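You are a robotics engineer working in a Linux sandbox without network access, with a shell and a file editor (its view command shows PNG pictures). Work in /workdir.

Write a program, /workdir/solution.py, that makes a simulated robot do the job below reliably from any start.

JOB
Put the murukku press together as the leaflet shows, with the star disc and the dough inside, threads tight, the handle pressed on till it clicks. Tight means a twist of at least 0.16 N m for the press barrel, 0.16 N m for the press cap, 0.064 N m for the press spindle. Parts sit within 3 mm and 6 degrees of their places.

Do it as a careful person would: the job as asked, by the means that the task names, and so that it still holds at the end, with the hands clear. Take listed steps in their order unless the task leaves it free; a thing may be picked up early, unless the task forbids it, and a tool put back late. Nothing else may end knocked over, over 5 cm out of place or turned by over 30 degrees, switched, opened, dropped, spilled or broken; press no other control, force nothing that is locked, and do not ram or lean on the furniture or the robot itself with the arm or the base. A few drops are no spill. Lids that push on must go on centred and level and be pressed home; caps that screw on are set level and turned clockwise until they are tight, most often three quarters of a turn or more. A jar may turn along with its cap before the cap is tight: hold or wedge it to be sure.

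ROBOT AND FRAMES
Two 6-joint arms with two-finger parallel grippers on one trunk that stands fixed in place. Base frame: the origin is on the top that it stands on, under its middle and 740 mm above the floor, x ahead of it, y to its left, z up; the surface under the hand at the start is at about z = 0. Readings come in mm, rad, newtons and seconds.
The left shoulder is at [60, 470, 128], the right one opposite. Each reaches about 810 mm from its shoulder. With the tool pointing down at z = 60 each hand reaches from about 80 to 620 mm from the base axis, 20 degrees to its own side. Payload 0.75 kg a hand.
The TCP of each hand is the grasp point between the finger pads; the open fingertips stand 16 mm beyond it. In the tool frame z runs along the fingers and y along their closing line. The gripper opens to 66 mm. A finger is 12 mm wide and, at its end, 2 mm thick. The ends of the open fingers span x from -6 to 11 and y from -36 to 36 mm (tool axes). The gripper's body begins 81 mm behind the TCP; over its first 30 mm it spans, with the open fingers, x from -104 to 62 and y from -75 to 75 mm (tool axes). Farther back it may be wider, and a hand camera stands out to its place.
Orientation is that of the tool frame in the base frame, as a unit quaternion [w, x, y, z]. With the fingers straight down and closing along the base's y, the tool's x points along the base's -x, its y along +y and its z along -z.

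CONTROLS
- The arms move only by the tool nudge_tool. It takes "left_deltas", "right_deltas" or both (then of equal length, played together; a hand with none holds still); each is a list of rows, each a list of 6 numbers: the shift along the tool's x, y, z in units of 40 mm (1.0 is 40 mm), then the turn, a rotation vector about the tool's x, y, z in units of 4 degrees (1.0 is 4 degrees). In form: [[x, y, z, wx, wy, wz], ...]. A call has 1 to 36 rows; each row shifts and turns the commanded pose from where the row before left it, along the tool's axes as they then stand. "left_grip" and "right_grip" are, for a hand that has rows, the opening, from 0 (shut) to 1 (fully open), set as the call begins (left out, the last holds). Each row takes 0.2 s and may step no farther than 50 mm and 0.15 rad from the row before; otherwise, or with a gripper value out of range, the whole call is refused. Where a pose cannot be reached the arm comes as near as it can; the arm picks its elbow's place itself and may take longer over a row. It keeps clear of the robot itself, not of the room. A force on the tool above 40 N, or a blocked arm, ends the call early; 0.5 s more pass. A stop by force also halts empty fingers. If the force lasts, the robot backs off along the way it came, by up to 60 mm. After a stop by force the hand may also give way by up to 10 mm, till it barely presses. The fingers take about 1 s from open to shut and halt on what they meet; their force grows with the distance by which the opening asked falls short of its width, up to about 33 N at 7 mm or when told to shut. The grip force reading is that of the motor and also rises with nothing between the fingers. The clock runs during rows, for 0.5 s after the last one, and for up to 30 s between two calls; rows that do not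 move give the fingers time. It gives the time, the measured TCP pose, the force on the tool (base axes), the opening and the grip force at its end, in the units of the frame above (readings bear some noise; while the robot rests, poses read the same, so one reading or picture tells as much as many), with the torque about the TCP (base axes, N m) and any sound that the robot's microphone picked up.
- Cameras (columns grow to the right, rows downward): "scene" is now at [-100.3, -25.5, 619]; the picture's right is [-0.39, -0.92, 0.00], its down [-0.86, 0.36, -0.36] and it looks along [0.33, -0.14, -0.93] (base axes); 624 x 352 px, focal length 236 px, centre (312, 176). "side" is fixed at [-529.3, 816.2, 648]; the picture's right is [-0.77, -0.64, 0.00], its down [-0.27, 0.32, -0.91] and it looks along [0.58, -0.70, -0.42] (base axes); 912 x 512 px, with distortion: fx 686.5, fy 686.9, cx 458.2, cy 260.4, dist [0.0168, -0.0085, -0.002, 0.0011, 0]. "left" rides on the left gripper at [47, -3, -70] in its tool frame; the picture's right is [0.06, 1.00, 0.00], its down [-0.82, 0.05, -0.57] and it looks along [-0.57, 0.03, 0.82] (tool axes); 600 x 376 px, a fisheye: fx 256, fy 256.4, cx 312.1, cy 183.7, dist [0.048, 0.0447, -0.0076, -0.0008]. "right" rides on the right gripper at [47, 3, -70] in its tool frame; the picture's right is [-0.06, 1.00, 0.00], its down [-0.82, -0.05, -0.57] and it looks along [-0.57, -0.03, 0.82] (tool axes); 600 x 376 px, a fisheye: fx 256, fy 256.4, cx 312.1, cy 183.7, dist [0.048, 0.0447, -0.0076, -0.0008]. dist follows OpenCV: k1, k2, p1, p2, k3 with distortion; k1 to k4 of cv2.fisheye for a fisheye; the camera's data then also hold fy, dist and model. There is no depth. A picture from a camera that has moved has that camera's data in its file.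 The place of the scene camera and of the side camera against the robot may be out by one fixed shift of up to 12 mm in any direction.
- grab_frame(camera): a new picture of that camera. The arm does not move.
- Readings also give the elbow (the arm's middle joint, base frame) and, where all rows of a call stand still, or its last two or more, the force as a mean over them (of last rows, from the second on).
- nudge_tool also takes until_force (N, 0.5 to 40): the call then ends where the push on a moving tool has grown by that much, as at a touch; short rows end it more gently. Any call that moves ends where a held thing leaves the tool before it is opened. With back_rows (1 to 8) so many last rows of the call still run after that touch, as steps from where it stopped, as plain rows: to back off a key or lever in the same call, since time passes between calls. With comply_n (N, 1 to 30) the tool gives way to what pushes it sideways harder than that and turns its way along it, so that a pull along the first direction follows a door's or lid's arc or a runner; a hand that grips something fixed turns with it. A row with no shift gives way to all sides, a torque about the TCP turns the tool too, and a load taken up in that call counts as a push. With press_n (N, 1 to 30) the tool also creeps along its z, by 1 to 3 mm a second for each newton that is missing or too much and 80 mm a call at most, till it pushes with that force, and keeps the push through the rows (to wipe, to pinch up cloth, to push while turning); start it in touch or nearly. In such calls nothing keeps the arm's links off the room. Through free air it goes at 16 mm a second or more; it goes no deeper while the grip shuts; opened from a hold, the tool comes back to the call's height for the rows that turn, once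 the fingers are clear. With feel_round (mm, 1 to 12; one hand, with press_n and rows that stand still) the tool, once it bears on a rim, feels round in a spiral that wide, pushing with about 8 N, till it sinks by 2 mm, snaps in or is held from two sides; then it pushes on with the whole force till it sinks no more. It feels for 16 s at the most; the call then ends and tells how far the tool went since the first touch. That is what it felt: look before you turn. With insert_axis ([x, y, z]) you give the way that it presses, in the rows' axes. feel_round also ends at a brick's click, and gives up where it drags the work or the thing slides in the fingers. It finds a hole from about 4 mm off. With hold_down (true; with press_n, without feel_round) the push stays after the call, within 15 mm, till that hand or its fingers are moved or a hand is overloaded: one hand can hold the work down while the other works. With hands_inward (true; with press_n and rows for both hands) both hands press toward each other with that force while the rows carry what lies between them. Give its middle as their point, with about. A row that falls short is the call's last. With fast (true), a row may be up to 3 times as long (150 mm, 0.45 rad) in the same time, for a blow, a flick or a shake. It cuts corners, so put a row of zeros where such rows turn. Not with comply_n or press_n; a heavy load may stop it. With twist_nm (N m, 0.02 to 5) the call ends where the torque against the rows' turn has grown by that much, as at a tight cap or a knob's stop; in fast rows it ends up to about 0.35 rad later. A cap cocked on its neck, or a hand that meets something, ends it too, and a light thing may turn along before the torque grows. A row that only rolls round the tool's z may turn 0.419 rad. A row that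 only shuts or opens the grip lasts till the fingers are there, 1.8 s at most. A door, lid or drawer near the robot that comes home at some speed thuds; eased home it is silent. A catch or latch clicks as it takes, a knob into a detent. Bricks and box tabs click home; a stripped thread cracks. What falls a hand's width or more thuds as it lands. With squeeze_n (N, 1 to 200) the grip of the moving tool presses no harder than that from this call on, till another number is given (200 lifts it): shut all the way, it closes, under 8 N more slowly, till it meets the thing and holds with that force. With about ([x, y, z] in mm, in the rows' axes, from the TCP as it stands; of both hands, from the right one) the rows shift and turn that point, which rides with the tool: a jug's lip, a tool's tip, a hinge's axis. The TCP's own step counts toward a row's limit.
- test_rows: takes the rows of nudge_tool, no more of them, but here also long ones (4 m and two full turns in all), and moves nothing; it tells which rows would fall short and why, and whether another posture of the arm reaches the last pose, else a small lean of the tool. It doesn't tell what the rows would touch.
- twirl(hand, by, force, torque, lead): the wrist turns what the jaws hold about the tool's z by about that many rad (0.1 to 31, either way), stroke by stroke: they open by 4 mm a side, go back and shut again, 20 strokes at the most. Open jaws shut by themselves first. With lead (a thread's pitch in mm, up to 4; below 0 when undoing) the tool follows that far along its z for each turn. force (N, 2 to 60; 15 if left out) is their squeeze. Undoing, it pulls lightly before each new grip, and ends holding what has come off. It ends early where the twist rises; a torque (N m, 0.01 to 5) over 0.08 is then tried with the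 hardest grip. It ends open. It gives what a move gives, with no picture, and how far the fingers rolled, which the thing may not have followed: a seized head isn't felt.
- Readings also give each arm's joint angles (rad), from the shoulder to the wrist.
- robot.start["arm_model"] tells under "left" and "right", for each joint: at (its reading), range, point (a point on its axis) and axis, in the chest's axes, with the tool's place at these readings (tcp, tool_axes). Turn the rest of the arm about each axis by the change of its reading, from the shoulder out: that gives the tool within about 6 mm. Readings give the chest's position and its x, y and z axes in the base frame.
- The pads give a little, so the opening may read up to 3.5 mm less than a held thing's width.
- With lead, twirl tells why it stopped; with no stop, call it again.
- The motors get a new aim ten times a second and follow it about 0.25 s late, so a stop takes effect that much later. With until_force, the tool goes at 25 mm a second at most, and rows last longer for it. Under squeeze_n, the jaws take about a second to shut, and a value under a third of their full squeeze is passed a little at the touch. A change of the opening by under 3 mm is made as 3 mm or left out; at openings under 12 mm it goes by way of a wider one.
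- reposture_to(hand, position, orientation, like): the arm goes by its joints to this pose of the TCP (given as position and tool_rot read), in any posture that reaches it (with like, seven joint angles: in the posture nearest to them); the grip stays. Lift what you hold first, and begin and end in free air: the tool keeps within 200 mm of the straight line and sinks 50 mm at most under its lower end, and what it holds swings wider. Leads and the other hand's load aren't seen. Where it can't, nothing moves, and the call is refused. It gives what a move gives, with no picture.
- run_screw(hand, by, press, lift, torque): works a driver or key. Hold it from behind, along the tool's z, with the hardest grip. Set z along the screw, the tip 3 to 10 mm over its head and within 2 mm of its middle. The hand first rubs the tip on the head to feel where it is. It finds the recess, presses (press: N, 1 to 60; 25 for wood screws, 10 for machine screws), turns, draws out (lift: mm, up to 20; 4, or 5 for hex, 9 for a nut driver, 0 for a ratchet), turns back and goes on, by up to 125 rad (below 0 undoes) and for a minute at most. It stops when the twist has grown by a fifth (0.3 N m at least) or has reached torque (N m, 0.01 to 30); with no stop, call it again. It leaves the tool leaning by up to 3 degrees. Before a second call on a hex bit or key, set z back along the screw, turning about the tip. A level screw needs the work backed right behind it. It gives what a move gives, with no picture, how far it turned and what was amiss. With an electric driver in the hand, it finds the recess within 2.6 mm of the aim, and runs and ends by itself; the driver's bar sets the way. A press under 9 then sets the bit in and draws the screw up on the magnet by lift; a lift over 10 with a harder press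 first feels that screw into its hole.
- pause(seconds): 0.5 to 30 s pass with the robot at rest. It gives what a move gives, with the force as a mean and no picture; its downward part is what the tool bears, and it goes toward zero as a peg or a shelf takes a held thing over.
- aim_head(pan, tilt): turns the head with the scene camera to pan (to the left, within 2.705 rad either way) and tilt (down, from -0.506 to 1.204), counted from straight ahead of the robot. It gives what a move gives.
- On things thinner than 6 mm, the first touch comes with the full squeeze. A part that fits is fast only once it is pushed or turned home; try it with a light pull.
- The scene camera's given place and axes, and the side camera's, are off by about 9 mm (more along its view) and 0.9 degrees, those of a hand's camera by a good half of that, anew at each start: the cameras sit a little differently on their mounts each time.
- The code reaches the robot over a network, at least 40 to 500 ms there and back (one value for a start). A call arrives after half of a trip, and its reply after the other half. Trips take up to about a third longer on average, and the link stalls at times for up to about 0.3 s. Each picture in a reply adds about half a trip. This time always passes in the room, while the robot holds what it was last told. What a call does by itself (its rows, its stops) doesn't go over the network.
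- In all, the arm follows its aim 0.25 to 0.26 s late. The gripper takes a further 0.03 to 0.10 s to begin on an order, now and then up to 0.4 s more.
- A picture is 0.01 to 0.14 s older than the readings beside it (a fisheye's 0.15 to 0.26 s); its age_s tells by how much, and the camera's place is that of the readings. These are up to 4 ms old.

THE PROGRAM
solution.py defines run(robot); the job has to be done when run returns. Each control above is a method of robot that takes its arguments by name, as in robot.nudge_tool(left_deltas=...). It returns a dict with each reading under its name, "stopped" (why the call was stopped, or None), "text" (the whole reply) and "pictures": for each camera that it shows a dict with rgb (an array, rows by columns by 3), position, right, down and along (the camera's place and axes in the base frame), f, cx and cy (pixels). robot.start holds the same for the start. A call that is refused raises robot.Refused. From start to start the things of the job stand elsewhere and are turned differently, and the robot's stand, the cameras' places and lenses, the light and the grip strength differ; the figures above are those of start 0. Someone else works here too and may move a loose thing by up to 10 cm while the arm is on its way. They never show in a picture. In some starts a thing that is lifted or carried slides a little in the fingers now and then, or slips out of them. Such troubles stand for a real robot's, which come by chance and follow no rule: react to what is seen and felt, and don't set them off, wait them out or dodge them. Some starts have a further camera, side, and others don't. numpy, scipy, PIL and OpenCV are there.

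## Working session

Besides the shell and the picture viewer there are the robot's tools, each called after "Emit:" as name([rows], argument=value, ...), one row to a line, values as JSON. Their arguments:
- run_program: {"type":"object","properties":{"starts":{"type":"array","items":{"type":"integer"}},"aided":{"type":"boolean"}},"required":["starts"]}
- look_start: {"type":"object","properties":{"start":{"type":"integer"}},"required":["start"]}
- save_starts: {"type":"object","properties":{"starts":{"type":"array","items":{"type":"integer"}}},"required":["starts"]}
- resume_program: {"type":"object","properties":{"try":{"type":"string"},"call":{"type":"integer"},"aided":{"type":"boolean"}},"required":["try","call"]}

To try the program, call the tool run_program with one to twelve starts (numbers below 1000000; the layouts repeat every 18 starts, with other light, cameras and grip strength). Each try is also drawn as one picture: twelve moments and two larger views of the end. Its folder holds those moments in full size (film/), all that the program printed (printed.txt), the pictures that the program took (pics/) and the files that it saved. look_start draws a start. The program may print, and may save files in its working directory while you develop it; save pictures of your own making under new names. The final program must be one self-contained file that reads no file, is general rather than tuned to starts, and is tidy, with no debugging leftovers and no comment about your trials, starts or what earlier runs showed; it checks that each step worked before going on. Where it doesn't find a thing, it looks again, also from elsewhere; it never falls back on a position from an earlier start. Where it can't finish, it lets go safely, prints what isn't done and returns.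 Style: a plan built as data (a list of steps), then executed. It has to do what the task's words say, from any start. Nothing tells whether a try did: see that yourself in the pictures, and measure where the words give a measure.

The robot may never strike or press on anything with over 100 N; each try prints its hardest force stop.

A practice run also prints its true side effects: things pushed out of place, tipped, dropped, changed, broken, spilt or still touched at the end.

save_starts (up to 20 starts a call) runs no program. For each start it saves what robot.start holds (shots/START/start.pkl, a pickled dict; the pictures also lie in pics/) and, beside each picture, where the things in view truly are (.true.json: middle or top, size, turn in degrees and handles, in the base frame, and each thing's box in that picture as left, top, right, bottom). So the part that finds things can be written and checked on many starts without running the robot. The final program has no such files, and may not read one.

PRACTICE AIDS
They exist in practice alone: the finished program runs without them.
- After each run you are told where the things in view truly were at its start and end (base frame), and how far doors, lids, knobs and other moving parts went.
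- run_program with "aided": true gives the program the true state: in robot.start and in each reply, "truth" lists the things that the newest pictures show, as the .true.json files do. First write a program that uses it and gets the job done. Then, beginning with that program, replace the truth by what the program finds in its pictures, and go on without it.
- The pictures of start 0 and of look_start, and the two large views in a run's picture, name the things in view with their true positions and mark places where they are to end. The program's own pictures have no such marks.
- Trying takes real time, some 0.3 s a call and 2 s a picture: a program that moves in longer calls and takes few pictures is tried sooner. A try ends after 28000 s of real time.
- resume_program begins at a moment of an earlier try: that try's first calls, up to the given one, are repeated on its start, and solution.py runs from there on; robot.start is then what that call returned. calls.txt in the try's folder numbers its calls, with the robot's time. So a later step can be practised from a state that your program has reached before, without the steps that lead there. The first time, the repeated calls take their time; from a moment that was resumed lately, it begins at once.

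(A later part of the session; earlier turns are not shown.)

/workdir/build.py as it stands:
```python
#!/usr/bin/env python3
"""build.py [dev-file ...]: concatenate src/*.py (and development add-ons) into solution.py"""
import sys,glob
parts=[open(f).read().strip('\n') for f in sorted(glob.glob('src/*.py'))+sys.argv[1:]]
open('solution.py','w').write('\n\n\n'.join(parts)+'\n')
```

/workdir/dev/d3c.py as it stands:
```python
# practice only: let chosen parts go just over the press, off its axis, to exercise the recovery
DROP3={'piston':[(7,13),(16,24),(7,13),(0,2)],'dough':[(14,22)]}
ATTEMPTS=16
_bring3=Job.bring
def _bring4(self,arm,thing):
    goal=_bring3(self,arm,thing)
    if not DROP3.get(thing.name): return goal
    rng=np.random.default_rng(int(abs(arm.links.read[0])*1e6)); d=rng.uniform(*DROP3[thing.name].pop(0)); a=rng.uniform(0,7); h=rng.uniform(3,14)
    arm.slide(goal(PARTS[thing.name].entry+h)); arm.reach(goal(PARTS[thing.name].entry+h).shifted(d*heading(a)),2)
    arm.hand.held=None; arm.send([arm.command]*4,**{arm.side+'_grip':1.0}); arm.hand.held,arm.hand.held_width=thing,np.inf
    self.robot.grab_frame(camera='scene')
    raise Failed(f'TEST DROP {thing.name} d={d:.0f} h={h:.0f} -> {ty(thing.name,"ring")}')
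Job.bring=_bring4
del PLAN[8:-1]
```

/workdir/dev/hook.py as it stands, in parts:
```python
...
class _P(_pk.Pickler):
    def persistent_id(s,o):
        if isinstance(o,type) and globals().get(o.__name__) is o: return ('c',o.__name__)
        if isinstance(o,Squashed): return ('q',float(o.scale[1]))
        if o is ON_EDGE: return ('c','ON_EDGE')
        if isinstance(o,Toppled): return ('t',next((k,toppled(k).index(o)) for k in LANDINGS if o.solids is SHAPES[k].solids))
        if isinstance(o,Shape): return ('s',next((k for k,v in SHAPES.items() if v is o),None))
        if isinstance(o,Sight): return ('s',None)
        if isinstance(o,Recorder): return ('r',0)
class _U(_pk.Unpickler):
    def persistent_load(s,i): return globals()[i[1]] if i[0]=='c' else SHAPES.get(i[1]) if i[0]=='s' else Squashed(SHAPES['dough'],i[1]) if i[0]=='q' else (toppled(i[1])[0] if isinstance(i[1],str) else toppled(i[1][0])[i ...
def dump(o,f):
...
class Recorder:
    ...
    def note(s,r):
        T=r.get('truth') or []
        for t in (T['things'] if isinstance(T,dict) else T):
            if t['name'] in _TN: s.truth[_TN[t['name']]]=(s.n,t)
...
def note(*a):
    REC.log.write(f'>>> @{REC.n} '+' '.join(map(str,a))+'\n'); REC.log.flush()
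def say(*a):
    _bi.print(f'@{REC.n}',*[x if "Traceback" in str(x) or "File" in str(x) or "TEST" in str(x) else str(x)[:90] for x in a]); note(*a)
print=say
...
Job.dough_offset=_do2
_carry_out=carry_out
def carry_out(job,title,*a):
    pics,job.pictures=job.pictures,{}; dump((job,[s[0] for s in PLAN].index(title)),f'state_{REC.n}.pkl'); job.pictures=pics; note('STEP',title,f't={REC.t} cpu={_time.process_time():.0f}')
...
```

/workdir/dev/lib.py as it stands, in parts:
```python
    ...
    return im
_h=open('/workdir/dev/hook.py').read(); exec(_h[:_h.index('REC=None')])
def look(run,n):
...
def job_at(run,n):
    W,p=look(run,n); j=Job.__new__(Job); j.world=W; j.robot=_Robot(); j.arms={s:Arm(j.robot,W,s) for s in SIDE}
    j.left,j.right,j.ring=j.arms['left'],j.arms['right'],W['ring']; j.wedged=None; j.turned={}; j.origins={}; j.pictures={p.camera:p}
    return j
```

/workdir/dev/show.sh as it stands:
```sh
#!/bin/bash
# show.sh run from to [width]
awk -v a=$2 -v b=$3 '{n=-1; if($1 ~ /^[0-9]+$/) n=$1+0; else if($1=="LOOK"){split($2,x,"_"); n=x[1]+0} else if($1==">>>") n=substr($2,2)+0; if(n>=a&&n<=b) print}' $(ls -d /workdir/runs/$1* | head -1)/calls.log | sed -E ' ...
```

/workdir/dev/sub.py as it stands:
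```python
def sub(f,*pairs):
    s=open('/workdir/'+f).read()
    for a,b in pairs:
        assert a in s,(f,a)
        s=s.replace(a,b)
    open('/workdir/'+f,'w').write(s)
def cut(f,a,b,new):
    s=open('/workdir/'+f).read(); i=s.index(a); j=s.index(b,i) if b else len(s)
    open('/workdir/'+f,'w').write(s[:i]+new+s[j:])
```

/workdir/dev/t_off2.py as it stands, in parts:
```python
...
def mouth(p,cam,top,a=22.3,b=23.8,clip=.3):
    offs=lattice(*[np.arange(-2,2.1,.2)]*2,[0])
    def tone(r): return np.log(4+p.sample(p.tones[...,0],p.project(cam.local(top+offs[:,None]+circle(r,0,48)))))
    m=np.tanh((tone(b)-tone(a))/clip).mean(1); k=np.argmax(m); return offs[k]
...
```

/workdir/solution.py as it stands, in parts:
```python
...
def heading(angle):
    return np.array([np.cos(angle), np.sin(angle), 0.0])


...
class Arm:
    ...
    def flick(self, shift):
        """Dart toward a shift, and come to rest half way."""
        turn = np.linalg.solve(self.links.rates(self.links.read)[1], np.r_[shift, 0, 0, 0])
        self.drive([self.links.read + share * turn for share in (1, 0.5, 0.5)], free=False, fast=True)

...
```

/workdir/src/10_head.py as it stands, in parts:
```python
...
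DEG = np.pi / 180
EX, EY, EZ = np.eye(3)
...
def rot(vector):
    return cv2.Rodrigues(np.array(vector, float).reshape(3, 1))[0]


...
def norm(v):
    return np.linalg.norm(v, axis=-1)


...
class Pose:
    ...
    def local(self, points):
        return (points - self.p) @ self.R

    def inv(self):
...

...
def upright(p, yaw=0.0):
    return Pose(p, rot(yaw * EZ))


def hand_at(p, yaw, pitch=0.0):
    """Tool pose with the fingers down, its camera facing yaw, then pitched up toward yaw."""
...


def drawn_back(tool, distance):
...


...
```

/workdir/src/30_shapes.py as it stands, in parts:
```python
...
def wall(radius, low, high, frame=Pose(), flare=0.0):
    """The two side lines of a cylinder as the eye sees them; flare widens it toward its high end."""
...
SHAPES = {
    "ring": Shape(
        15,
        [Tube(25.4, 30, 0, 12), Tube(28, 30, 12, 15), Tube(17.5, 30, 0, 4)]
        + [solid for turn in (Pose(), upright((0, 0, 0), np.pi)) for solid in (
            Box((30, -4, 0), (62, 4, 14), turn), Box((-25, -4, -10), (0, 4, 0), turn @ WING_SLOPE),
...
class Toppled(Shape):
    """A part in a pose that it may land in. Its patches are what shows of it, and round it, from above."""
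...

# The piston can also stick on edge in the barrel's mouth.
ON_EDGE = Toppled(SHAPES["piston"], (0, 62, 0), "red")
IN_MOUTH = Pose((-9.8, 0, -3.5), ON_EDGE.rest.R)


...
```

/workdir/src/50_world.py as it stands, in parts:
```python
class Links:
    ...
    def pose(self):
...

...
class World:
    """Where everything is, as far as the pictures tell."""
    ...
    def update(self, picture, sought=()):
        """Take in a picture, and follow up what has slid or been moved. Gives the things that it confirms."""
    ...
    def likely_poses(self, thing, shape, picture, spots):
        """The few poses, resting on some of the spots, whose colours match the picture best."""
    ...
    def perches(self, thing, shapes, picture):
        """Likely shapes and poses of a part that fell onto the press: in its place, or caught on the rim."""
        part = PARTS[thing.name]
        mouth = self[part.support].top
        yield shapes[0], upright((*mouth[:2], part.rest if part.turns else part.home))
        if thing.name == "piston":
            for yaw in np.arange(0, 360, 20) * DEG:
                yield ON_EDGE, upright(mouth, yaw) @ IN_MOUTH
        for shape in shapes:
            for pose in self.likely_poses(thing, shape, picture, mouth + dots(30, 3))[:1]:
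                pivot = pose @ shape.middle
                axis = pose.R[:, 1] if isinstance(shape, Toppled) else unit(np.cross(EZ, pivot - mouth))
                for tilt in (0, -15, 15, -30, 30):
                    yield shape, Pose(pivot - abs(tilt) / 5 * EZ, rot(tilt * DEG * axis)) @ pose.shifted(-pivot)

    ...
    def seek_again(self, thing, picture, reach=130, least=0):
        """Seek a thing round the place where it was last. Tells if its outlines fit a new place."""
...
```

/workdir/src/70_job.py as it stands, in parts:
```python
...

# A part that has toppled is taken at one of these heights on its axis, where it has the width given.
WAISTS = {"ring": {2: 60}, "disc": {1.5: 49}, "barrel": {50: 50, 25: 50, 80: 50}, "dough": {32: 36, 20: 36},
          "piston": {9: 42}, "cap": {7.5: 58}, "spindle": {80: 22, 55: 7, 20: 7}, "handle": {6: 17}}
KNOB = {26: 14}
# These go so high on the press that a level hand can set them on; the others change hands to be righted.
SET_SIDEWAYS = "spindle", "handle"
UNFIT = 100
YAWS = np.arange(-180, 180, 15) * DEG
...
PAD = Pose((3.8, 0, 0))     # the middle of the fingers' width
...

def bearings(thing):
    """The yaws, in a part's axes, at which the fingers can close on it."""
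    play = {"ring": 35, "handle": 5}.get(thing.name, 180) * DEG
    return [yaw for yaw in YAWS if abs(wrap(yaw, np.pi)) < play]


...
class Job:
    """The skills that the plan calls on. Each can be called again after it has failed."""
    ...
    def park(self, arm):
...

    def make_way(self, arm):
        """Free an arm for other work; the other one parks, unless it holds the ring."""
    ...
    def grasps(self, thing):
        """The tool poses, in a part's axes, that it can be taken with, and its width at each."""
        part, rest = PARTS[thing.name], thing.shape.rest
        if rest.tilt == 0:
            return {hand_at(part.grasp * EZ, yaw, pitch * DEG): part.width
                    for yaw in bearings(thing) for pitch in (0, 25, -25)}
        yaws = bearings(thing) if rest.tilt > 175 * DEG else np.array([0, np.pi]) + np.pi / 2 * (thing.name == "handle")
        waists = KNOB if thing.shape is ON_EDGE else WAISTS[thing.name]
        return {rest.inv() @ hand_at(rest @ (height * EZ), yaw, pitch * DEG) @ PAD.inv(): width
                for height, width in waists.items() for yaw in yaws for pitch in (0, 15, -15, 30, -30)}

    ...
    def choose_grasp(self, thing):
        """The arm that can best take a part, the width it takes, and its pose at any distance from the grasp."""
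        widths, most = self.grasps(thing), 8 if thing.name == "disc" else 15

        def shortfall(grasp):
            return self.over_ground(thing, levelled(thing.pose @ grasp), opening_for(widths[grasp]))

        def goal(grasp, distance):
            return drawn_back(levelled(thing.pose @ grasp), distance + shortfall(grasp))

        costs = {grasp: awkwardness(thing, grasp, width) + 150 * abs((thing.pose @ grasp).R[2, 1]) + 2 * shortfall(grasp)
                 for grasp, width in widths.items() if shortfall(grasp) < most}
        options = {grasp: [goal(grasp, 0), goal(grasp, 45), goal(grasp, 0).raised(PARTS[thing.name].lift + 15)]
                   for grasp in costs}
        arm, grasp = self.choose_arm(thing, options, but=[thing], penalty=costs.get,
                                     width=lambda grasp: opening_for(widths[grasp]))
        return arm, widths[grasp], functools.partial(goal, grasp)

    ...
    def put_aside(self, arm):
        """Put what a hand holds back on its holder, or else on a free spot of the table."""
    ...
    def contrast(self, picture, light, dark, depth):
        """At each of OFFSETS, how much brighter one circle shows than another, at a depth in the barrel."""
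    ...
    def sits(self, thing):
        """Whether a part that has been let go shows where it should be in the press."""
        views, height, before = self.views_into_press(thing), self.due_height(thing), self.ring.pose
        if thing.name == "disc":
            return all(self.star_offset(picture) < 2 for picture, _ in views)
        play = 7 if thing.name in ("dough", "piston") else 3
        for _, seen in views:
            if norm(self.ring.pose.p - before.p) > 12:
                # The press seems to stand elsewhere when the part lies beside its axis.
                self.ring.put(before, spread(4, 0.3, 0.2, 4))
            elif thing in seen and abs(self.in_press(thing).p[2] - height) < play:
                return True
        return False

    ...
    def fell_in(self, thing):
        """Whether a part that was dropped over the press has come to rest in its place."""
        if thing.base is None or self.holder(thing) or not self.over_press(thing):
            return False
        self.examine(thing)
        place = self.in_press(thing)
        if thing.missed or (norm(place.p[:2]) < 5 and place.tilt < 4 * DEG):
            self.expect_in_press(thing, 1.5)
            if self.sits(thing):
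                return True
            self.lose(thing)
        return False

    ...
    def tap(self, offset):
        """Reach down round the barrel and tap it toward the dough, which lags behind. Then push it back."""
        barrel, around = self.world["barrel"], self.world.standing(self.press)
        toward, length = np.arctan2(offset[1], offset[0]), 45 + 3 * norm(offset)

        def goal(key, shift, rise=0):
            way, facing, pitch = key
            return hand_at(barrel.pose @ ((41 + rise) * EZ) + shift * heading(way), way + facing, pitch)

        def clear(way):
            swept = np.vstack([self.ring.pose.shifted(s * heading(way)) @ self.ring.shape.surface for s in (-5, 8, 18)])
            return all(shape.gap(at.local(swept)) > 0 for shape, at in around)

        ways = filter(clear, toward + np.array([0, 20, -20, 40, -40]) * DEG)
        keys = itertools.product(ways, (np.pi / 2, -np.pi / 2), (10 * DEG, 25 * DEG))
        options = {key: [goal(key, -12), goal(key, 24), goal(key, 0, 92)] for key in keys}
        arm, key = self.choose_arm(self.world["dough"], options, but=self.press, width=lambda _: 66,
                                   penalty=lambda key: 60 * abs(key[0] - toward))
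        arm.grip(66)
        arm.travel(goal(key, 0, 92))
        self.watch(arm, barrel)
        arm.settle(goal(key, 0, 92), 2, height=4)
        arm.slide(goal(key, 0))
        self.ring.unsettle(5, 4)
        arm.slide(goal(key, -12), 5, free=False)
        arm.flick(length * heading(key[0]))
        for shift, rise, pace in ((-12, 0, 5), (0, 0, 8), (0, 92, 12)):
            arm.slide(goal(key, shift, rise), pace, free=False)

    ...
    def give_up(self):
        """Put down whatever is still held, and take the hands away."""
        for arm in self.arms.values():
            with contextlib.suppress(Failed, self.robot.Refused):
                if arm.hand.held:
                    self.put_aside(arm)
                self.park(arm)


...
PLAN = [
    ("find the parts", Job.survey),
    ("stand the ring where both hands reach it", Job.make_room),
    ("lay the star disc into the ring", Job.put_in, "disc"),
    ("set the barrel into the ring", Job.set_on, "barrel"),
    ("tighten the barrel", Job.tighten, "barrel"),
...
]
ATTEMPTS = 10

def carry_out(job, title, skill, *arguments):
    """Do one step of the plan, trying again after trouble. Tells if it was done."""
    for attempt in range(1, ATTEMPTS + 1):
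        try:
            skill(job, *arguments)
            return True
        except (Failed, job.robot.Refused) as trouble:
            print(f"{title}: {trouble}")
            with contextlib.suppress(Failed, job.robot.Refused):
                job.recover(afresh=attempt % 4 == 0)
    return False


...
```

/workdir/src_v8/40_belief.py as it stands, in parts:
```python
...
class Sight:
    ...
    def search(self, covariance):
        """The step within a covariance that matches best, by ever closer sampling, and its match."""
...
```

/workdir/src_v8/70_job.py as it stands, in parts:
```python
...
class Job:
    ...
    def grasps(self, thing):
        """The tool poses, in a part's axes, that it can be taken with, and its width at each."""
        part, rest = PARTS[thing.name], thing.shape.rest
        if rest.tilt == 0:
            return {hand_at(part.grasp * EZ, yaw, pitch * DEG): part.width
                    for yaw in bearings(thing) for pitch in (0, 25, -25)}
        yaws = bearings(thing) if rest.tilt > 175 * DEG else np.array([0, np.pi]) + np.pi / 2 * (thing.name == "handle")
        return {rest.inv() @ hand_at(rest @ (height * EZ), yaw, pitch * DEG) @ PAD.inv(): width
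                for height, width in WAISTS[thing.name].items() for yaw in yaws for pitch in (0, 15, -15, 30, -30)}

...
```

```bash
cd /workdir && cat > /tmp/e.py <<'E'
import sys; sys.path.insert(0,'dev')
from sub import *
sub('src/30_shapes.py',('''# The piston can also stick on edge in the barrel's mouth.
ON_EDGE = Toppled(SHAPES["piston"], (0, 62, 0), "red")
IN_MOUTH = Pose((-9.8, 0, -3.5), ON_EDGE.rest.R)
''','''# The piston can also stick askew in the barrel's mouth.
ASKEW = Toppled(SHAPES["piston"], (0, 60, 0), "red", [wall(7, 19, 30)])
'''))
cut('src/50_world.py','        if thing.name == "piston":\n            for yaw','            for pose in self.likely_poses(thing, shape, picture, mouth','''        if thing.name == "piston":
            for yaw, tilt in itertools.product(range(0, 360, 20), (28, 50, 72, 94)):
                yield ASKEW, upright(mouth, yaw * DEG) @ Pose((4, 0, 2), rot(tilt * DEG * EY)) @ Pose(-ASKEW.middle)
        for shape in (shape for shape in shapes if shape.rest.tilt < 100 * DEG):
''')
sub('src/70_job.py',('KNOB = {26: 14}\n','''# A piston that sticks askew is taken by its knob, or by its faces where they stand out of the barrel.
ASKEW_GRASPS = {Pose(R=rot(-np.pi / 2 * EY)) @ drawn_back(hand_at(point, yaw * DEG, pitch * DEG), 11) @ PAD.inv(): width
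                for point, yaws, most, width in (((26, 0, 0), (0, 180), 90, 14), ((9, 0, 14), (90, -90), 15, 18))
                for yaw in yaws for pitch in range(-most, most + 1, 15)}
'''),('''        if rest.tilt == 0:
''','''        if thing.shape is ASKEW:
            return ASKEW_GRASPS
        if rest.tilt == 0:
'''),('''        waists = KNOB if thing.shape is ON_EDGE else WAISTS[thing.name]
''',''),('in waists.items()','in WAISTS[thing.name].items()'),('ON_EDGE','ASKEW'),
('8 if thing.name == "disc" else 15','4 if thing.shape is ASKEW else 8 if thing.name == "disc" else 15'),
('''        play = 7 if thing.name in ("dough", "piston") else 3
''','''        if thing.name == "piston":
            # Its knob shows as a bright spot over its shaded face.
            return any(self.contrast(picture, 5.5, 8.5, 4).max() > 0.8 for picture, _ in views)
        play = 7 if thing.name == "dough" else 3
'''),('''        if thing.missed or (norm(place.p[:2]) < 5 and place.tilt < 4 * DEG):
''','''        if thing.missed or thing.name == "piston" or (norm(place.p[:2]) < 5 and place.tilt < 4 * DEG):
'''))
sub('dev/hook.py',("o is ON_EDGE: return ('c','ON_EDGE')","o is ASKEW: return ('c','ASKEW')"),("return globals()[i[1]] if","return globals()[i[1].replace('ON_EDGE','ASKEW')] if"))
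E
python3 /tmp/e.py
cat > /tmp/t.py <<'E'
exec(open('/workdir/dev/lib.py').read())
import re
_to=World.try_out; R=[]
def to(self,thing,shape,pose,play,picture,blockers):
    r=_to(self,thing,shape,pose,play,picture,blockers); R.append((round(r[0],2),round(shape.rest.tilt/DEG))); return r
World.try_out=to
def bests():
    b={}
    for r in sorted(R,reverse=True): b.setdefault(r[1],float(r[0]))
    return b
for run,ns in (('050_start62',(284,289,313,318)),('050_start63',(318,323,374,379,393,429,434)),('050_start64',(476,481,550,555,561))):
    L=open(f'runs/{run}/calls.log').read()
    for n in ns:
        m=re.search(r'>>> @(%d) examine piston.*\| (pist\S+ \[.*?\] yaw\S+ z\S+ t\S+)'%n,L)
        j=job_at(run,n); W=j.world; p=list(j.pictures.values())[0]; t=W['piston']
        t0=time.time(); W.update(p); R.clear(); ok=W.seek_again(t,p,200)
        ax=t.pose.R[:,2]
        o=f"{run[-2:]} {n} {time.time()-t0:.0f}s {ok} {bests()} mid {W['ring'].pose.local(t.middle)} tilt {t.pose.tilt/DEG:.0f} | {m[2][-8:]}"
        j.make_way=lambda a:None
        try:
            arm,w,g=j.choose_grasp(t); G=g(0); o+=f" {arm.side} w{w} tip {t.pose.local(G@(3.8,0,16))} tilt {180-G.tilt/DEG:.0f} own {180-(t.pose.inv()@G).tilt/DEG:.0f}"
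        except Failed as e: o+=str(e)
        print(o)
E
OMP_NUM_THREADS=1 python3 /tmp/t.py
```

```text
Traceback (most recent call last):
  File "/tmp/t.py", line 1, in <module>
    exec(open('/workdir/dev/lib.py').read())
    ~~~~^^^^^^^^^^^^^^^^^^^^^^^^^^^^^^^^^^^^
  File "<string>", line 2, in <module>
  File "/workdir/src/70_job.py", line 9, in <module>
    ASKEW_GRASPS = {Pose(R=rot(-np.pi / 2 * EY)) @ drawn_back(hand_at(point, yaw * DEG, pitch * DEG), 11) @ PAD.inv(): width
                                                                                                            ^^^
NameError: name 'PAD' is not defined
```

```bash
cd /workdir && python3 - <<'E'
f='src/70_job.py'; s=open(f).read()
i=s.index('# A part that has toppled is taken'); j=s.index('UNFIT = 100'); k=s.index('\n\n\ndef bearings')
s=s[:i]+s[j:k]+'\n\n'+s[i:j].rstrip('\n')+s[k:]
open(f,'w').write(s)
E
OMP_NUM_THREADS=1 python3 /tmp/t.py
```

```text
62 284 4s True {60: 1.66, 0: 1.52, 137: 1.46, 90: 1.36} mid [  1.9  -1.9 116.3] tilt 29 |  z92 t29 right w14 tip [ 0.9 -5.  21.9] tilt 7 own 23
62 289 3s True {60: 1.63, 90: 1.47, 0: 1.46, 137: 1.39} mid [  3.2  -1.3 115.4] tilt 29 |  z92 t29 right w14 tip [ 0.8 -5.4 22.1] tilt 7 own 24
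62 313 4s True {60: 1.57, 0: 1.46, 137: 1.37, 90: 1.34} mid [  3.8  -0.8 113.5] tilt 19 |  z93 t20 right w14 tip [ 1.2 -3.1 21.5] tilt 1 own 19
62 318 4s True {60: 1.59, 0: 1.46, 137: 1.4, 90: 1.39} mid [  4.2  -0.5 113.2] tilt 20 |  z93 t20 right w14 tip [ 1.2 -3.3 21.5] tilt 1 own 19
63 318 5s True {60: 1.54, 90: 1.39, 0: 1.38, 137: 1.35} mid [-10.7   2.  103. ] tilt 99 |  z84 t91 right w18 tip [-11.   -0.8  11.3] tilt 6 own 99
63 323 4s True {137: 1.46, 60: 1.42, 90: 1.41, 0: 1.34} mid [-114.5  -37.8   15.6] tilt 137 |  z84 t91 right w42 tip [10.9  0.  20.7] tilt 0 own 137
63 374 5s True {137: 1.45, 60: 1.39, 0: 1.35, 90: 1.32} mid [ -4.    4.2 108.5] tilt 92 |  z84 t91 right w18 tip [-9.2 -1.3  9.6] tilt 3 own 92
63 379 5s True {60: 1.4, 0: 1.36, 90: 1.25, 137: 1.13} mid [ -6.6  10.1 105.7] tilt 83 |  z84 t91 right w18 tip [-9.7 -1.1  7.1] tilt 6 own 83
63 393 5s False {60: 1.39, 0: 1.34, 137: 1.3, 90: 1.24} mid [  4.3  -2.  125.3] tilt 5 |  z84 t91 right w14 tip [ 2.1 -3.2 20. ] tilt 5 own 1
63 429 5s True {60: 1.5, 0: 1.37, 137: 1.24, 90: 1.16} mid [-17.2  -0.2 102.1] tilt 78 | z80 t102neither hand can get at the piston
63 434 5s True {60: 1.42, 0: 1.38, 137: 1.27, 90: 1.12} mid [-22.2   1.9 101.2] tilt 80 | z80 t102neither hand can get at the piston
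64 476 4s True {60: 1.46, 137: 1.44, 90: 1.38, 0: 1.32} mid [  3.8   1.9 114.7] tilt 55 |  z84 t51 right w14 tip [ 3.1  3.8 22.7] tilt 9 own 46
64 481 5s True {60: 1.46, 90: 1.39, 137: 1.36, 0: 1.33} mid [  2.6   1.8 115.2] tilt 55 |  z84 t51 right w14 tip [ 3.5 -1.1 22.5] tilt 9 own 45
64 550 4s True {60: 1.75, 0: 1.36, 137: 1.19, 90: 1.14} mid [-10.2  16.7 124.5] tilt 1 |  z112 t0 right w14 tip [-0.   0.4 21. ] tilt 1 own 1
64 555 3s True {60: 1.74, 0: 1.26, 137: 1.18, 90: 1.18} mid [ -9.   17.2 124.7] tilt 2 |  z112 t0 right w14 tip [ 0.   0.1 21. ] tilt 2 own 0
64 561 4s True {60: 1.77, 0: 1.43, 90: 1.2, 137: 1.13} mid [-10.7  16.  125.8] tilt 2 |  z112 t0 right w14 tip [ 0.   0.4 21. ] tilt 1 own 2
```

```bash
cd /workdir && ./build.py dev/hook.py dev/d3c.py && python3 -c "import solution"
```

```text
(no output)
```

Emit:
run_program(starts=[62,64,65,66], aided=true)

```text
start 62: the program ran to its end; ended at 1726 s after 835 calls; force stops 0; side effects: none; picture: runs/051_start62/film.png
truly, at the start (base frame, mm): press foot ring middle [114.0, -23.0, 12.0], turned -101.0 degrees; star disc middle [22.0, 217.0, 28.0], turned -116.0 degrees; roll of dough middle [224.0, 286.0, 40.0], turned -75.0 degrees; press piston middle [-17.0, -161.0, 16.0], turned -96.0 degrees; press barrel middle [229.0, 112.0, 53.0], turned -91.0 degrees; press cap middle [-8.0, -288.0, 13.0], turned -62.0 degrees; press spindle middle [259.0, -150.0, 63.0], turned -95.0 degrees; press handle middle [248.0, -265.0, 28.0], turned -95.0 degrees; murukku press leaflet middle [465.0, -5.0, 133.0], turned -102.0 degrees; steel saucer middle [224.0, 286.0, 6.0], turned -75.0 degrees; spindle holder middle [252.0, -225.0, 19.0], turned -95.0 degrees; fine-hole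 disc middle [59.0, 292.0, 28.0], turned -116.0 degrees; disc holder middle [22.0, 217.0, 13.0], turned -116.0 degrees; ribbon disc middle [-15.0, 143.0, 28.0], turned -116.0 degrees
truly, at the end (base frame, mm): press foot ring middle [112.0, -25.0, 12.0], turned -106.0 degrees; star disc middle [111.0, -25.0, 6.0], turned -66.0 degrees; roll of dough middle [110.0, -27.0, 42.0], turned -113.0 degrees; press piston middle [113.0, -25.0, 93.0], turned 179.0 degrees; press barrel middle [112.0, -25.0, 60.0], turned -105.0 degrees; press cap middle [-8.0, -288.0, 13.0], turned -62.0 degrees; press spindle middle [259.0, -150.0, 63.0], turned -95.0 degrees; press handle middle [248.0, -265.0, 28.0], turned -95.0 degrees; steel saucer middle [224.0, 286.0, 6.0], turned -75.0 degrees; fine-hole disc middle [59.0, 292.0, 28.0], turned -116.0 degrees; spindle holder middle [252.0, -225.0, 19.0], turned -95.0 degrees; disc holder middle [22.0, 217.0, 13.0], turned -116.0 degrees; ribbon disc middle [-15.0, 143.0, 28.0], turned -116.0 degrees; murukku press leaflet middle [465.0, -5.0, 133.0], turned -102.0 degrees
@184 put the dough into the barrel: TEST DROP dough d=17 h=12 -> doug@184 [108, -39] yaw-169 z100 t79 ring@184 [115, -28] yaw-102 z0 t0
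@211 put the dough into the barrel: the fingers missed the dough
@325 put the piston onto the dough: TEST DROP piston d=11 h=4 -> pist@325 [114, -34] yaw-131 z89 t53 ring@325 [117, -31] yaw-100 z0 t0
@360 put the piston onto the dough: the piston is not where it was
@384 put the piston onto the dough: the piston is not where it was
@419 put the piston onto the dough: the fingers missed the piston
@446 put the piston onto the dough: the piston is not where it was
@470 put the piston onto the dough: the piston is not where it was
@501 put the piston onto the dough: the fingers missed the piston
@535 put the piston onto the dough: the fingers missed the piston
@561 put the piston onto the dough: the piston is not where it was
@582 put the piston onto the dough: the piston is not where it was
@625 put the piston onto the dough: TEST DROP piston d=24 h=8 -> pist@625 [67, -64] yaw6 z0 t180 ring@625 [112, -24] yaw-104 z0 t0
@647 put the piston onto the dough: the piston is not where it was
@665 put the piston onto the dough: neither hand can get at the piston
@739 put the piston onto the dough: TEST DROP piston d=12 h=9 -> pist@739 [111, -19] yaw-134 z81 t60 ring@739 [112, -24] yaw-104 z0 t0
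@790 put the piston onto the dough: the piston has to be taken another way
@830 put the piston onto the dough: TEST DROP piston d=2 h=7 -> pist@830 [113, -25] yaw179 z77 t0 ring@830 [112, -25] yaw-106 z0 t0
@835 Not done: put the piston onto the dough; take the hands away

start 64: the program ran to its end; ended at 1016 s after 531 calls; force stops 0; side effects: none; picture: runs/051_start64/film.png
truly, at the start (base frame, mm): press foot ring middle [188.0, 62.0, 12.0], turned -105.0 degrees; star disc middle [29.0, 210.0, 28.0], turned -81.0 degrees; roll of dough middle [323.0, 367.0, 40.0], turned -119.0 degrees; press piston middle [98.0, -90.0, 16.0], turned -120.0 degrees; press barrel middle [209.0, 195.0, 53.0], turned -83.0 degrees; press cap middle [-39.0, -184.0, 13.0], turned -93.0 degrees; press spindle middle [219.0, -72.0, 63.0], turned -102.0 degrees; press handle middle [196.0, -185.0, 28.0], turned -102.0 degrees; steel saucer middle [323.0, 367.0, 6.0], turned -119.0 degrees; spindle holder middle [204.0, -146.0, 19.0], turned -102.0 degrees
truly, at the end (base frame, mm): press foot ring middle [101.0, 7.0, 12.0], turned -115.0 degrees; star disc middle [102.0, 7.0, 6.0], turned -61.0 degrees; roll of dough middle [100.0, 6.0, 42.0], turned -8.0 degrees; press piston middle [101.0, 7.0, 93.0], turned -167.0 degrees; press barrel middle [101.0, 7.0, 60.0], turned -101.0 degrees; press cap middle [-39.0, -184.0, 13.0], turned -93.0 degrees; press spindle middle [219.0, -72.0, 63.0], turned -102.0 degrees; press handle middle [196.0, -185.0, 28.0], turned -102.0 degrees; fine-hole disc middle [16.0, 292.0, 28.0], turned -81.0 degrees; spindle holder middle [204.0, -146.0, 19.0], turned -102.0 degrees; disc holder middle [29.0, 210.0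, 13.0], turned -81.0 degrees; ribbon disc middle [42.0, 128.0, 28.0], turned -81.0 degrees; steel saucer middle [323.0, 367.0, 6.0], turned -119.0 degrees; murukku press leaflet middle [414.0, 23.0, 133.0], turned -96.0 degrees
@209 put the dough into the barrel: TEST DROP dough d=16 h=10 -> doug@209 [116, -5] yaw-173 z93 t59 ring@209 [129, -2] yaw-115 z0 t0
@230 put the dough into the barrel: the dough is not where it was
@249 put the dough into the barrel: the dough is not where it was
@322 have the dough stand in the middle: the left arm fell short
@365 put the piston onto the dough: TEST DROP piston d=9 h=10 -> pist@365 [108, 13] yaw-128 z82 t61 ring@365 [103, 13] yaw-118 z0 t0
@384 put the piston onto the dough: neither hand can get at the piston
@428 put the piston onto the dough: TEST DROP piston d=23 h=5 -> pist@428 [152, 123] yaw-44 z0 t0 ring@428 [103, 11] yaw-117 z0 t0
@465 put the piston onto the dough: TEST DROP piston d=12 h=8 -> pist@465 [107, 10] yaw-15 z90 t55 ring@465 [103, 11] yaw-117 z0 t0
@509 put the piston onto the dough: TEST DROP piston d=0 h=9 -> pist@509 [101, 7] yaw-167 z77 t0 ring@509 [101, 7] yaw-115 z0 t0
@521 put the piston onto the dough: neither hand can get at the piston
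@531 The press is assembled.

start 65: the program ran to its end; ended at 1086 s after 574 calls; force stops 0; side effects: none; picture: runs/051_start65/film.png
truly, at the start (base frame, mm): press foot ring middle [158.0, -60.0, 12.0], turned -87.0 degrees; star disc middle [30.0, 230.0, 28.0], turned -91.0 degrees; roll of dough middle [280.0, 225.0, 40.0], turned -61.0 degrees; press piston middle [16.0, -155.0, 16.0], turned -115.0 degrees; press barrel middle [209.0, 74.0, 53.0], turned -66.0 degrees; press cap middle [-8.0, -297.0, 13.0], turned -78.0 degrees; press spindle middle [206.0, -201.0, 63.0], turned -103.0 degrees; press handle middle [179.0, -313.0, 28.0], turned -103.0 degrees; murukku press leaflet middle [427.0, -145.0, 133.0], turned -87.0 degrees; steel saucer middle [280.0, 225.0, 6.0], turned -61.0 degrees; spindle holder middle [189.0, -274.0, 19.0], turned -103.0 degrees; ribbon disc middle [29.0, 147.0, 28.0], turned -91.0 degrees; disc holder middle [30.0, 230.0, 13.0], turned -91.0 degrees; fine-hole disc middle [32.0, 313.0, 28.0], turned -91.0 degrees
truly, at the end (base frame, mm): press foot ring middle [149.0, -44.0, 12.0], turned -94.0 degrees; star disc middle [149.0, -45.0, 6.0], turned -68.0 degrees; roll of dough middle [149.0, -41.0, 42.0], turned -156.0 degrees; press piston middle [149.0, -45.0, 93.0], turned -105.0 degrees; press barrel middle [149.0, -44.0, 60.0], turned -71.0 degrees; press cap middle [-8.0, -297.0, 13.0], turned -78.0 degrees; press spindle middle [206.0, -201.0, 63.0], turned -103.0 degrees; press handle middle [179.0, -313.0, 28.0], turned -103.0 degrees; spindle holder middle [189.0, -274.0, 19.0], turned -103.0 degrees; steel saucer middle [280.0, 225.0, 6.0], turned -61.0 degrees; fine-hole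 disc middle [32.0, 313.0, 28.0], turned -91.0 degrees; disc holder middle [30.0, 230.0, 13.0], turned -91.0 degrees; ribbon disc middle [29.0, 147.0, 28.0], turned -91.0 degrees; murukku press leaflet middle [427.0, -145.0, 133.0], turned -87.0 degrees
@208 put the dough into the barrel: TEST DROP dough d=20 h=13 -> doug@208 [157, -46] yaw-140 z91 t70 ring@208 [153, -33] yaw-95 z0 t0
@303 put the piston onto the dough: TEST DROP piston d=10 h=6 -> pist@303 [149, -33] yaw-134 z86 t44 ring@303 [153, -32] yaw-95 z0 t0
@350 put the piston onto the dough: TEST DROP piston d=19 h=9 -> pist@350 [139, -46] yaw125 z112 t0 ring@350 [153, -32] yaw-96 z0 t0
@400 put the piston onto the dough: TEST DROP piston d=11 h=14 -> pist@400 [154, -27] yaw156 z85 t64 ring@400 [153, -32] yaw-96 z0 t0
@417 put the piston onto the dough: the piston is not where it was
@453 put the piston onto the dough: the piston has to be taken another way
@514 put the piston onto the dough: TEST DROP piston d=0 h=5 -> pist@514 [149, -42] yaw-104 z93 t26 ring@514 [149, -44] yaw-94 z0 t0
@574 The press is assembled.

start 66: the program ran to its end; ended at 1570 s after 723 calls; force stops 0; side effects: none; picture: runs/051_start66/film.png
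truly, at the start (base frame, mm): press foot ring middle [128.0, -20.0, 12.0], turned -54.0 degrees; star disc middle [7.0, 208.0, 28.0], turned -94.0 degrees; roll of dough middle [167.0, 305.0, 40.0], turned -91.0 degrees; press piston middle [-74.0, -104.0, 16.0], turned -104.0 degrees; press barrel middle [206.0, 176.0, 53.0], turned -78.0 degrees; press cap middle [-3.0, -304.0, 13.0], turned -120.0 degrees; press spindle middle [199.0, -159.0, 63.0], turned -119.0 degrees; press handle middle [143.0, -259.0, 28.0], turned -119.0 degrees; murukku press leaflet middle [416.0, -52.0, 133.0], turned -102.0 degrees; spindle holder middle [162.0, -224.0, 19.0], turned -119.0 degrees; steel saucer middle [167.0, 305.0, 6.0], turned -91.0 degrees; ribbon disc middle [2.0, 125.0, 28.0], turned -94.0 degrees; disc holder middle [7.0, 208.0, 13.0], turned -94.0 degrees; fine-hole disc middle [12.0, 291.0, 28.0], turned -94.0 degrees
truly, at the end (base frame, mm): press foot ring middle [89.0, -14.0, 12.0], turned -100.0 degrees; star disc middle [88.0, -15.0, 6.0], turned -126.0 degrees; roll of dough middle [90.0, -16.0, 42.0], turned -157.0 degrees; press piston middle [90.0, -15.0, 93.0], turned -71.0 degrees; press barrel middle [89.0, -14.0, 60.0], turned -138.0 degrees; press cap middle [-3.0, -304.0, 13.0], turned -120.0 degrees; press spindle middle [199.0, -159.0, 63.0], turned -119.0 degrees; press handle middle [143.0, -259.0, 28.0], turned -119.0 degrees; steel saucer middle [167.0, 305.0, 6.0], turned -91.0 degrees; spindle holder middle [162.0, -224.0, 19.0], turned -119.0 degrees; fine-hole disc middle [12.0, 291.0, 28.0], turned -94.0 degrees; disc holder middle [7.0, 208.0, 13.0], turned -94.0 degrees; ribbon disc middle [2.0, 125.0, 28.0], turned -94.0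 degrees; murukku press leaflet middle [416.0, -52.0, 133.0], turned -102.0 degrees
@180 put the dough into the barrel: TEST DROP dough d=16 h=8 -> doug@180 [91, -23] yaw-121 z105 t14 ring@180 [98, -21] yaw-84 z0 t0
@284 put the piston onto the dough: the piston is not where it was
@316 put the piston onto the dough: TEST DROP piston d=7 h=11 -> pist@316 [94, -20] yaw-91 z83 t55 ring@316 [98, -18] yaw-84 z0 t0
@365 put the piston onto the dough: TEST DROP piston d=22 h=7 -> pist@365 [98, -8] yaw-136 z112 t0 ring@365 [88, -27] yaw-100 z0 t0
@403 put the piston onto the dough: TEST DROP piston d=11 h=3 -> pist@403 [93, -28] yaw-125 z82 t57 ring@403 [88, -27] yaw-100 z0 t0
@432 put the piston onto the dough: the right hand met something
@460 put the piston onto the dough: the right hand met something
@488 put the piston onto the dough: the right hand met something
@541 put the piston onto the dough: the right hand met something
@594 put the piston onto the dough: the right hand met something
@710 put the piston onto the dough: TEST DROP piston d=2 h=6 -> pist@710 [90, -15] yaw-71 z77 t0 ring@710 [89, -14] yaw-100 z0 t0
@723 The press is assembled.
```

```bash
cd /workdir && dev/show.sh 051_start64 314 327 420 | grep -v '^  L'; grep -h 'out of reach' runs/0[3-5]*/calls.log | cut -c1-330 | sed -E 's/ f=.*g=[0-9.]+//' | tail -8
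```

```text
314 {right: 26} t=609.3 p=[198.0,-330.9,235.5] f=[0.4,1.2,0.4] w=41.4 g=0.0 
315 {left: 1, left_grip: 1.0, sq: 200} t=610.5 p=[149.2,268.9,232.7] f=[0.0,-0.5,0.3] w=65.9 g=0.1 
316 {left: 2} t=611.5 p=[149.2,268.9,232.7] f=[0.0,-0.9,-0.4] w=65.9 g=0.1 
317 {left: 19} t=616.0 p=[127.2,-1.8,143.3] f=[-1.2,1.2,-0.7] w=65.9 g=0.1 
319 {left: 17} t=620.6 p=[124.9,-3.0,50.6] f=[-0.2,1.8,0.5] w=65.9 g=0.1 
320 {left: 6} t=622.4 p=[134.2,-7.4,49.4] f=[-1.9,3.7,0.5] w=65.9 g=0.0 
321 {left: 3, fast: True} t=623.2 p=[95.0,13.3,47.1] f=[2.5,-3.4,-0.3] w=65.9 g=0.2 left hand out of reach, approached as far as the arm can: row 1 (row 1: the arm would meet the robot's body; short by 4.0 mm and 0.0 rad)
322 repos {hand: left, position: [95.0, 13.3, 47.1], orientation: [0.13, 0.81, 0.55, -0.19], like: [1.39, 0.27, 0.0, 1.92, 0.43, 0.6, -0.88]} t=624.1 p=[94.5,15.3,43.5] f=[0.0,1.7,3.9] w=65.9 g=0.1 
>>> @322 have the dough stand in the middle: the left arm fell short
323 {left: 4} t=625.5 p=[97.8,22.5,58.7] f=[0.4,-2.8,-1.1] w=65.9 g=0.1 
324 {left: 4} t=626.9 p=[101.8,30.1,75.1] f=[0.5,-2.7,-0.7] w=65.9 g=0.1 
325 {left: 4} t=628.4 p=[106.1,38.4,91.0] f=[-0.6,0.1,-2.3] w=65.9 g=0.1 
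326 {left: 4} t=629.8 p=[108.5,45.8,107.1] f=[-1.2,0.5,-2.4] w=65.9 g=0.1 
327 {left: 4} t=631.2 p=[111.0,52.4,122.7] f=[-0.1,0.2,-1.1] w=65.9 g=0.0 
595 nudge {right: 14} t=1146.1 p=[23.1,-77.9,22.1] right hand out of reach, approached as far as the arm can: row 3 (row 3: the arm would meet the robot's body; short by 6.0 mm and 0.0 rad)
259 nudge {left: 3, fast: True} t=518.5 p=[74.8,37.4,45.1] left hand out of reach, approached as far as the arm can: row 1 (row 1: the arm would meet the robot's body; short by 5.0 mm and 0.0 rad)
413 nudge {right: 8} t=751.4 p=[61.1,13.9,155.3] right hand out of reach, approached as far as the arm can: row 2 (row 2: the arm would meet the robot's body; short by 3.0 mm and 0.017 rad)
518 nudge {right: 8} t=908.7 p=[61.2,13.0,156.1] right hand out of reach, approached as far as the arm can: row 2 (row 2: the arm would meet the robot's body; short by 3.0 mm and 0.017 rad)
321 nudge {left: 3, fast: True} t=623.2 p=[95.0,13.3,47.1] left hand out of reach, approached as far as the arm can: row 1 (row 1: the arm would meet the robot's body; short by 4.0 mm and 0.0 rad)
```

```bash
cd /workdir && cat > /tmp/e.py <<'E'
import sys; sys.path.insert(0,'dev')
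from sub import *
sub('src/70_job.py',('''        arm.flick(length * heading(key[0]))
''','''        with contextlib.suppress(Failed):   # near its own body the robot cuts the flick short
            arm.flick(length * heading(key[0]))
'''),('''            with contextlib.suppress(Failed, self.robot.Refused):
                if arm.hand.held:
                    self.put_aside(arm)
                self.park(arm)
''','''            with contextlib.suppress(Exception):
                if arm.hand.held:
                    self.make_way(arm)
                    self.put_aside(arm)
                self.park(arm)
'''),('''        except (Failed, job.robot.Refused) as trouble:
            print(f"{title}: {trouble}")
            with contextlib.suppress(Failed, job.robot.Refused):
''','''        except Exception as trouble:
            print(f"{title}: {trouble}")
            with contextlib.suppress(Exception):
'''),('ATTEMPTS = 10','ATTEMPTS = 12'))
sub('dev/hook.py',('''_carry_out=carry_out
''','''def _loud(f):
    def g(*a,**k):
        try: return f(*a,**k)
        except Failed as e:
            if f.__name__=='recover': note('RECOVER FAILED',e)
            raise
        except Exception: say(_tb.format_exc()[-500:]); raise
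    return g
PLAN[:]=[(t,_loud(f),*a) for t,f,*a in PLAN]; Job.recover=_loud(Job.recover)
_carry_out=carry_out
'''))
E
python3 /tmp/e.py; ./build.py; awk 'length>120{print FILENAME":"FNR": "length}' src/*.py; python3 -m pyflakes solution.py 2>&1 | head; python3 - <<'E'
import ast,re,collections
s=open('/workdir/solution.py').read(); t=ast.parse(s)
names=collections.Counter(re.findall(r'[A-Za-z_]\w*',s))
for n in ast.walk(t):
    if isinstance(n,(ast.FunctionDef,ast.ClassDef)) and names[n.name]<2: print('unused def',n.name)
    if isinstance(n,ast.Name) and isinstance(n.ctx,ast.Store) and names[n.id]<2: print('unused name',n.id,n.lineno)
    if isinstance(n,ast.Attribute) and isinstance(n.ctx,ast.Store) and names[n.attr]<2: print('unused attr',n.attr)
    if isinstance(n,ast.FunctionDef):
        loads={x.id for x in ast.walk(n) if isinstance(x,ast.Name) and isinstance(x.ctx,ast.Load)}
        st={x.id for x in ast.walk(n) if isinstance(x,ast.Name) and isinstance(x.ctx,ast.Store)}|{a.arg for a in n.args.args}
        u=st-loads-{'_','self'}
        if u: print('unused local',n.name,u)
E
./build.py dev/hook.py
```

```text
src/30_shapes.py:242: 124
src/60_arm.py:73: 126
src/60_arm.py:76: 122
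src/70_job.py:275: 121
python3.13: No module named pyflakes
unused def run
unused def __matmul__
unused local outline {'eye'}
unused def __getitem__
```

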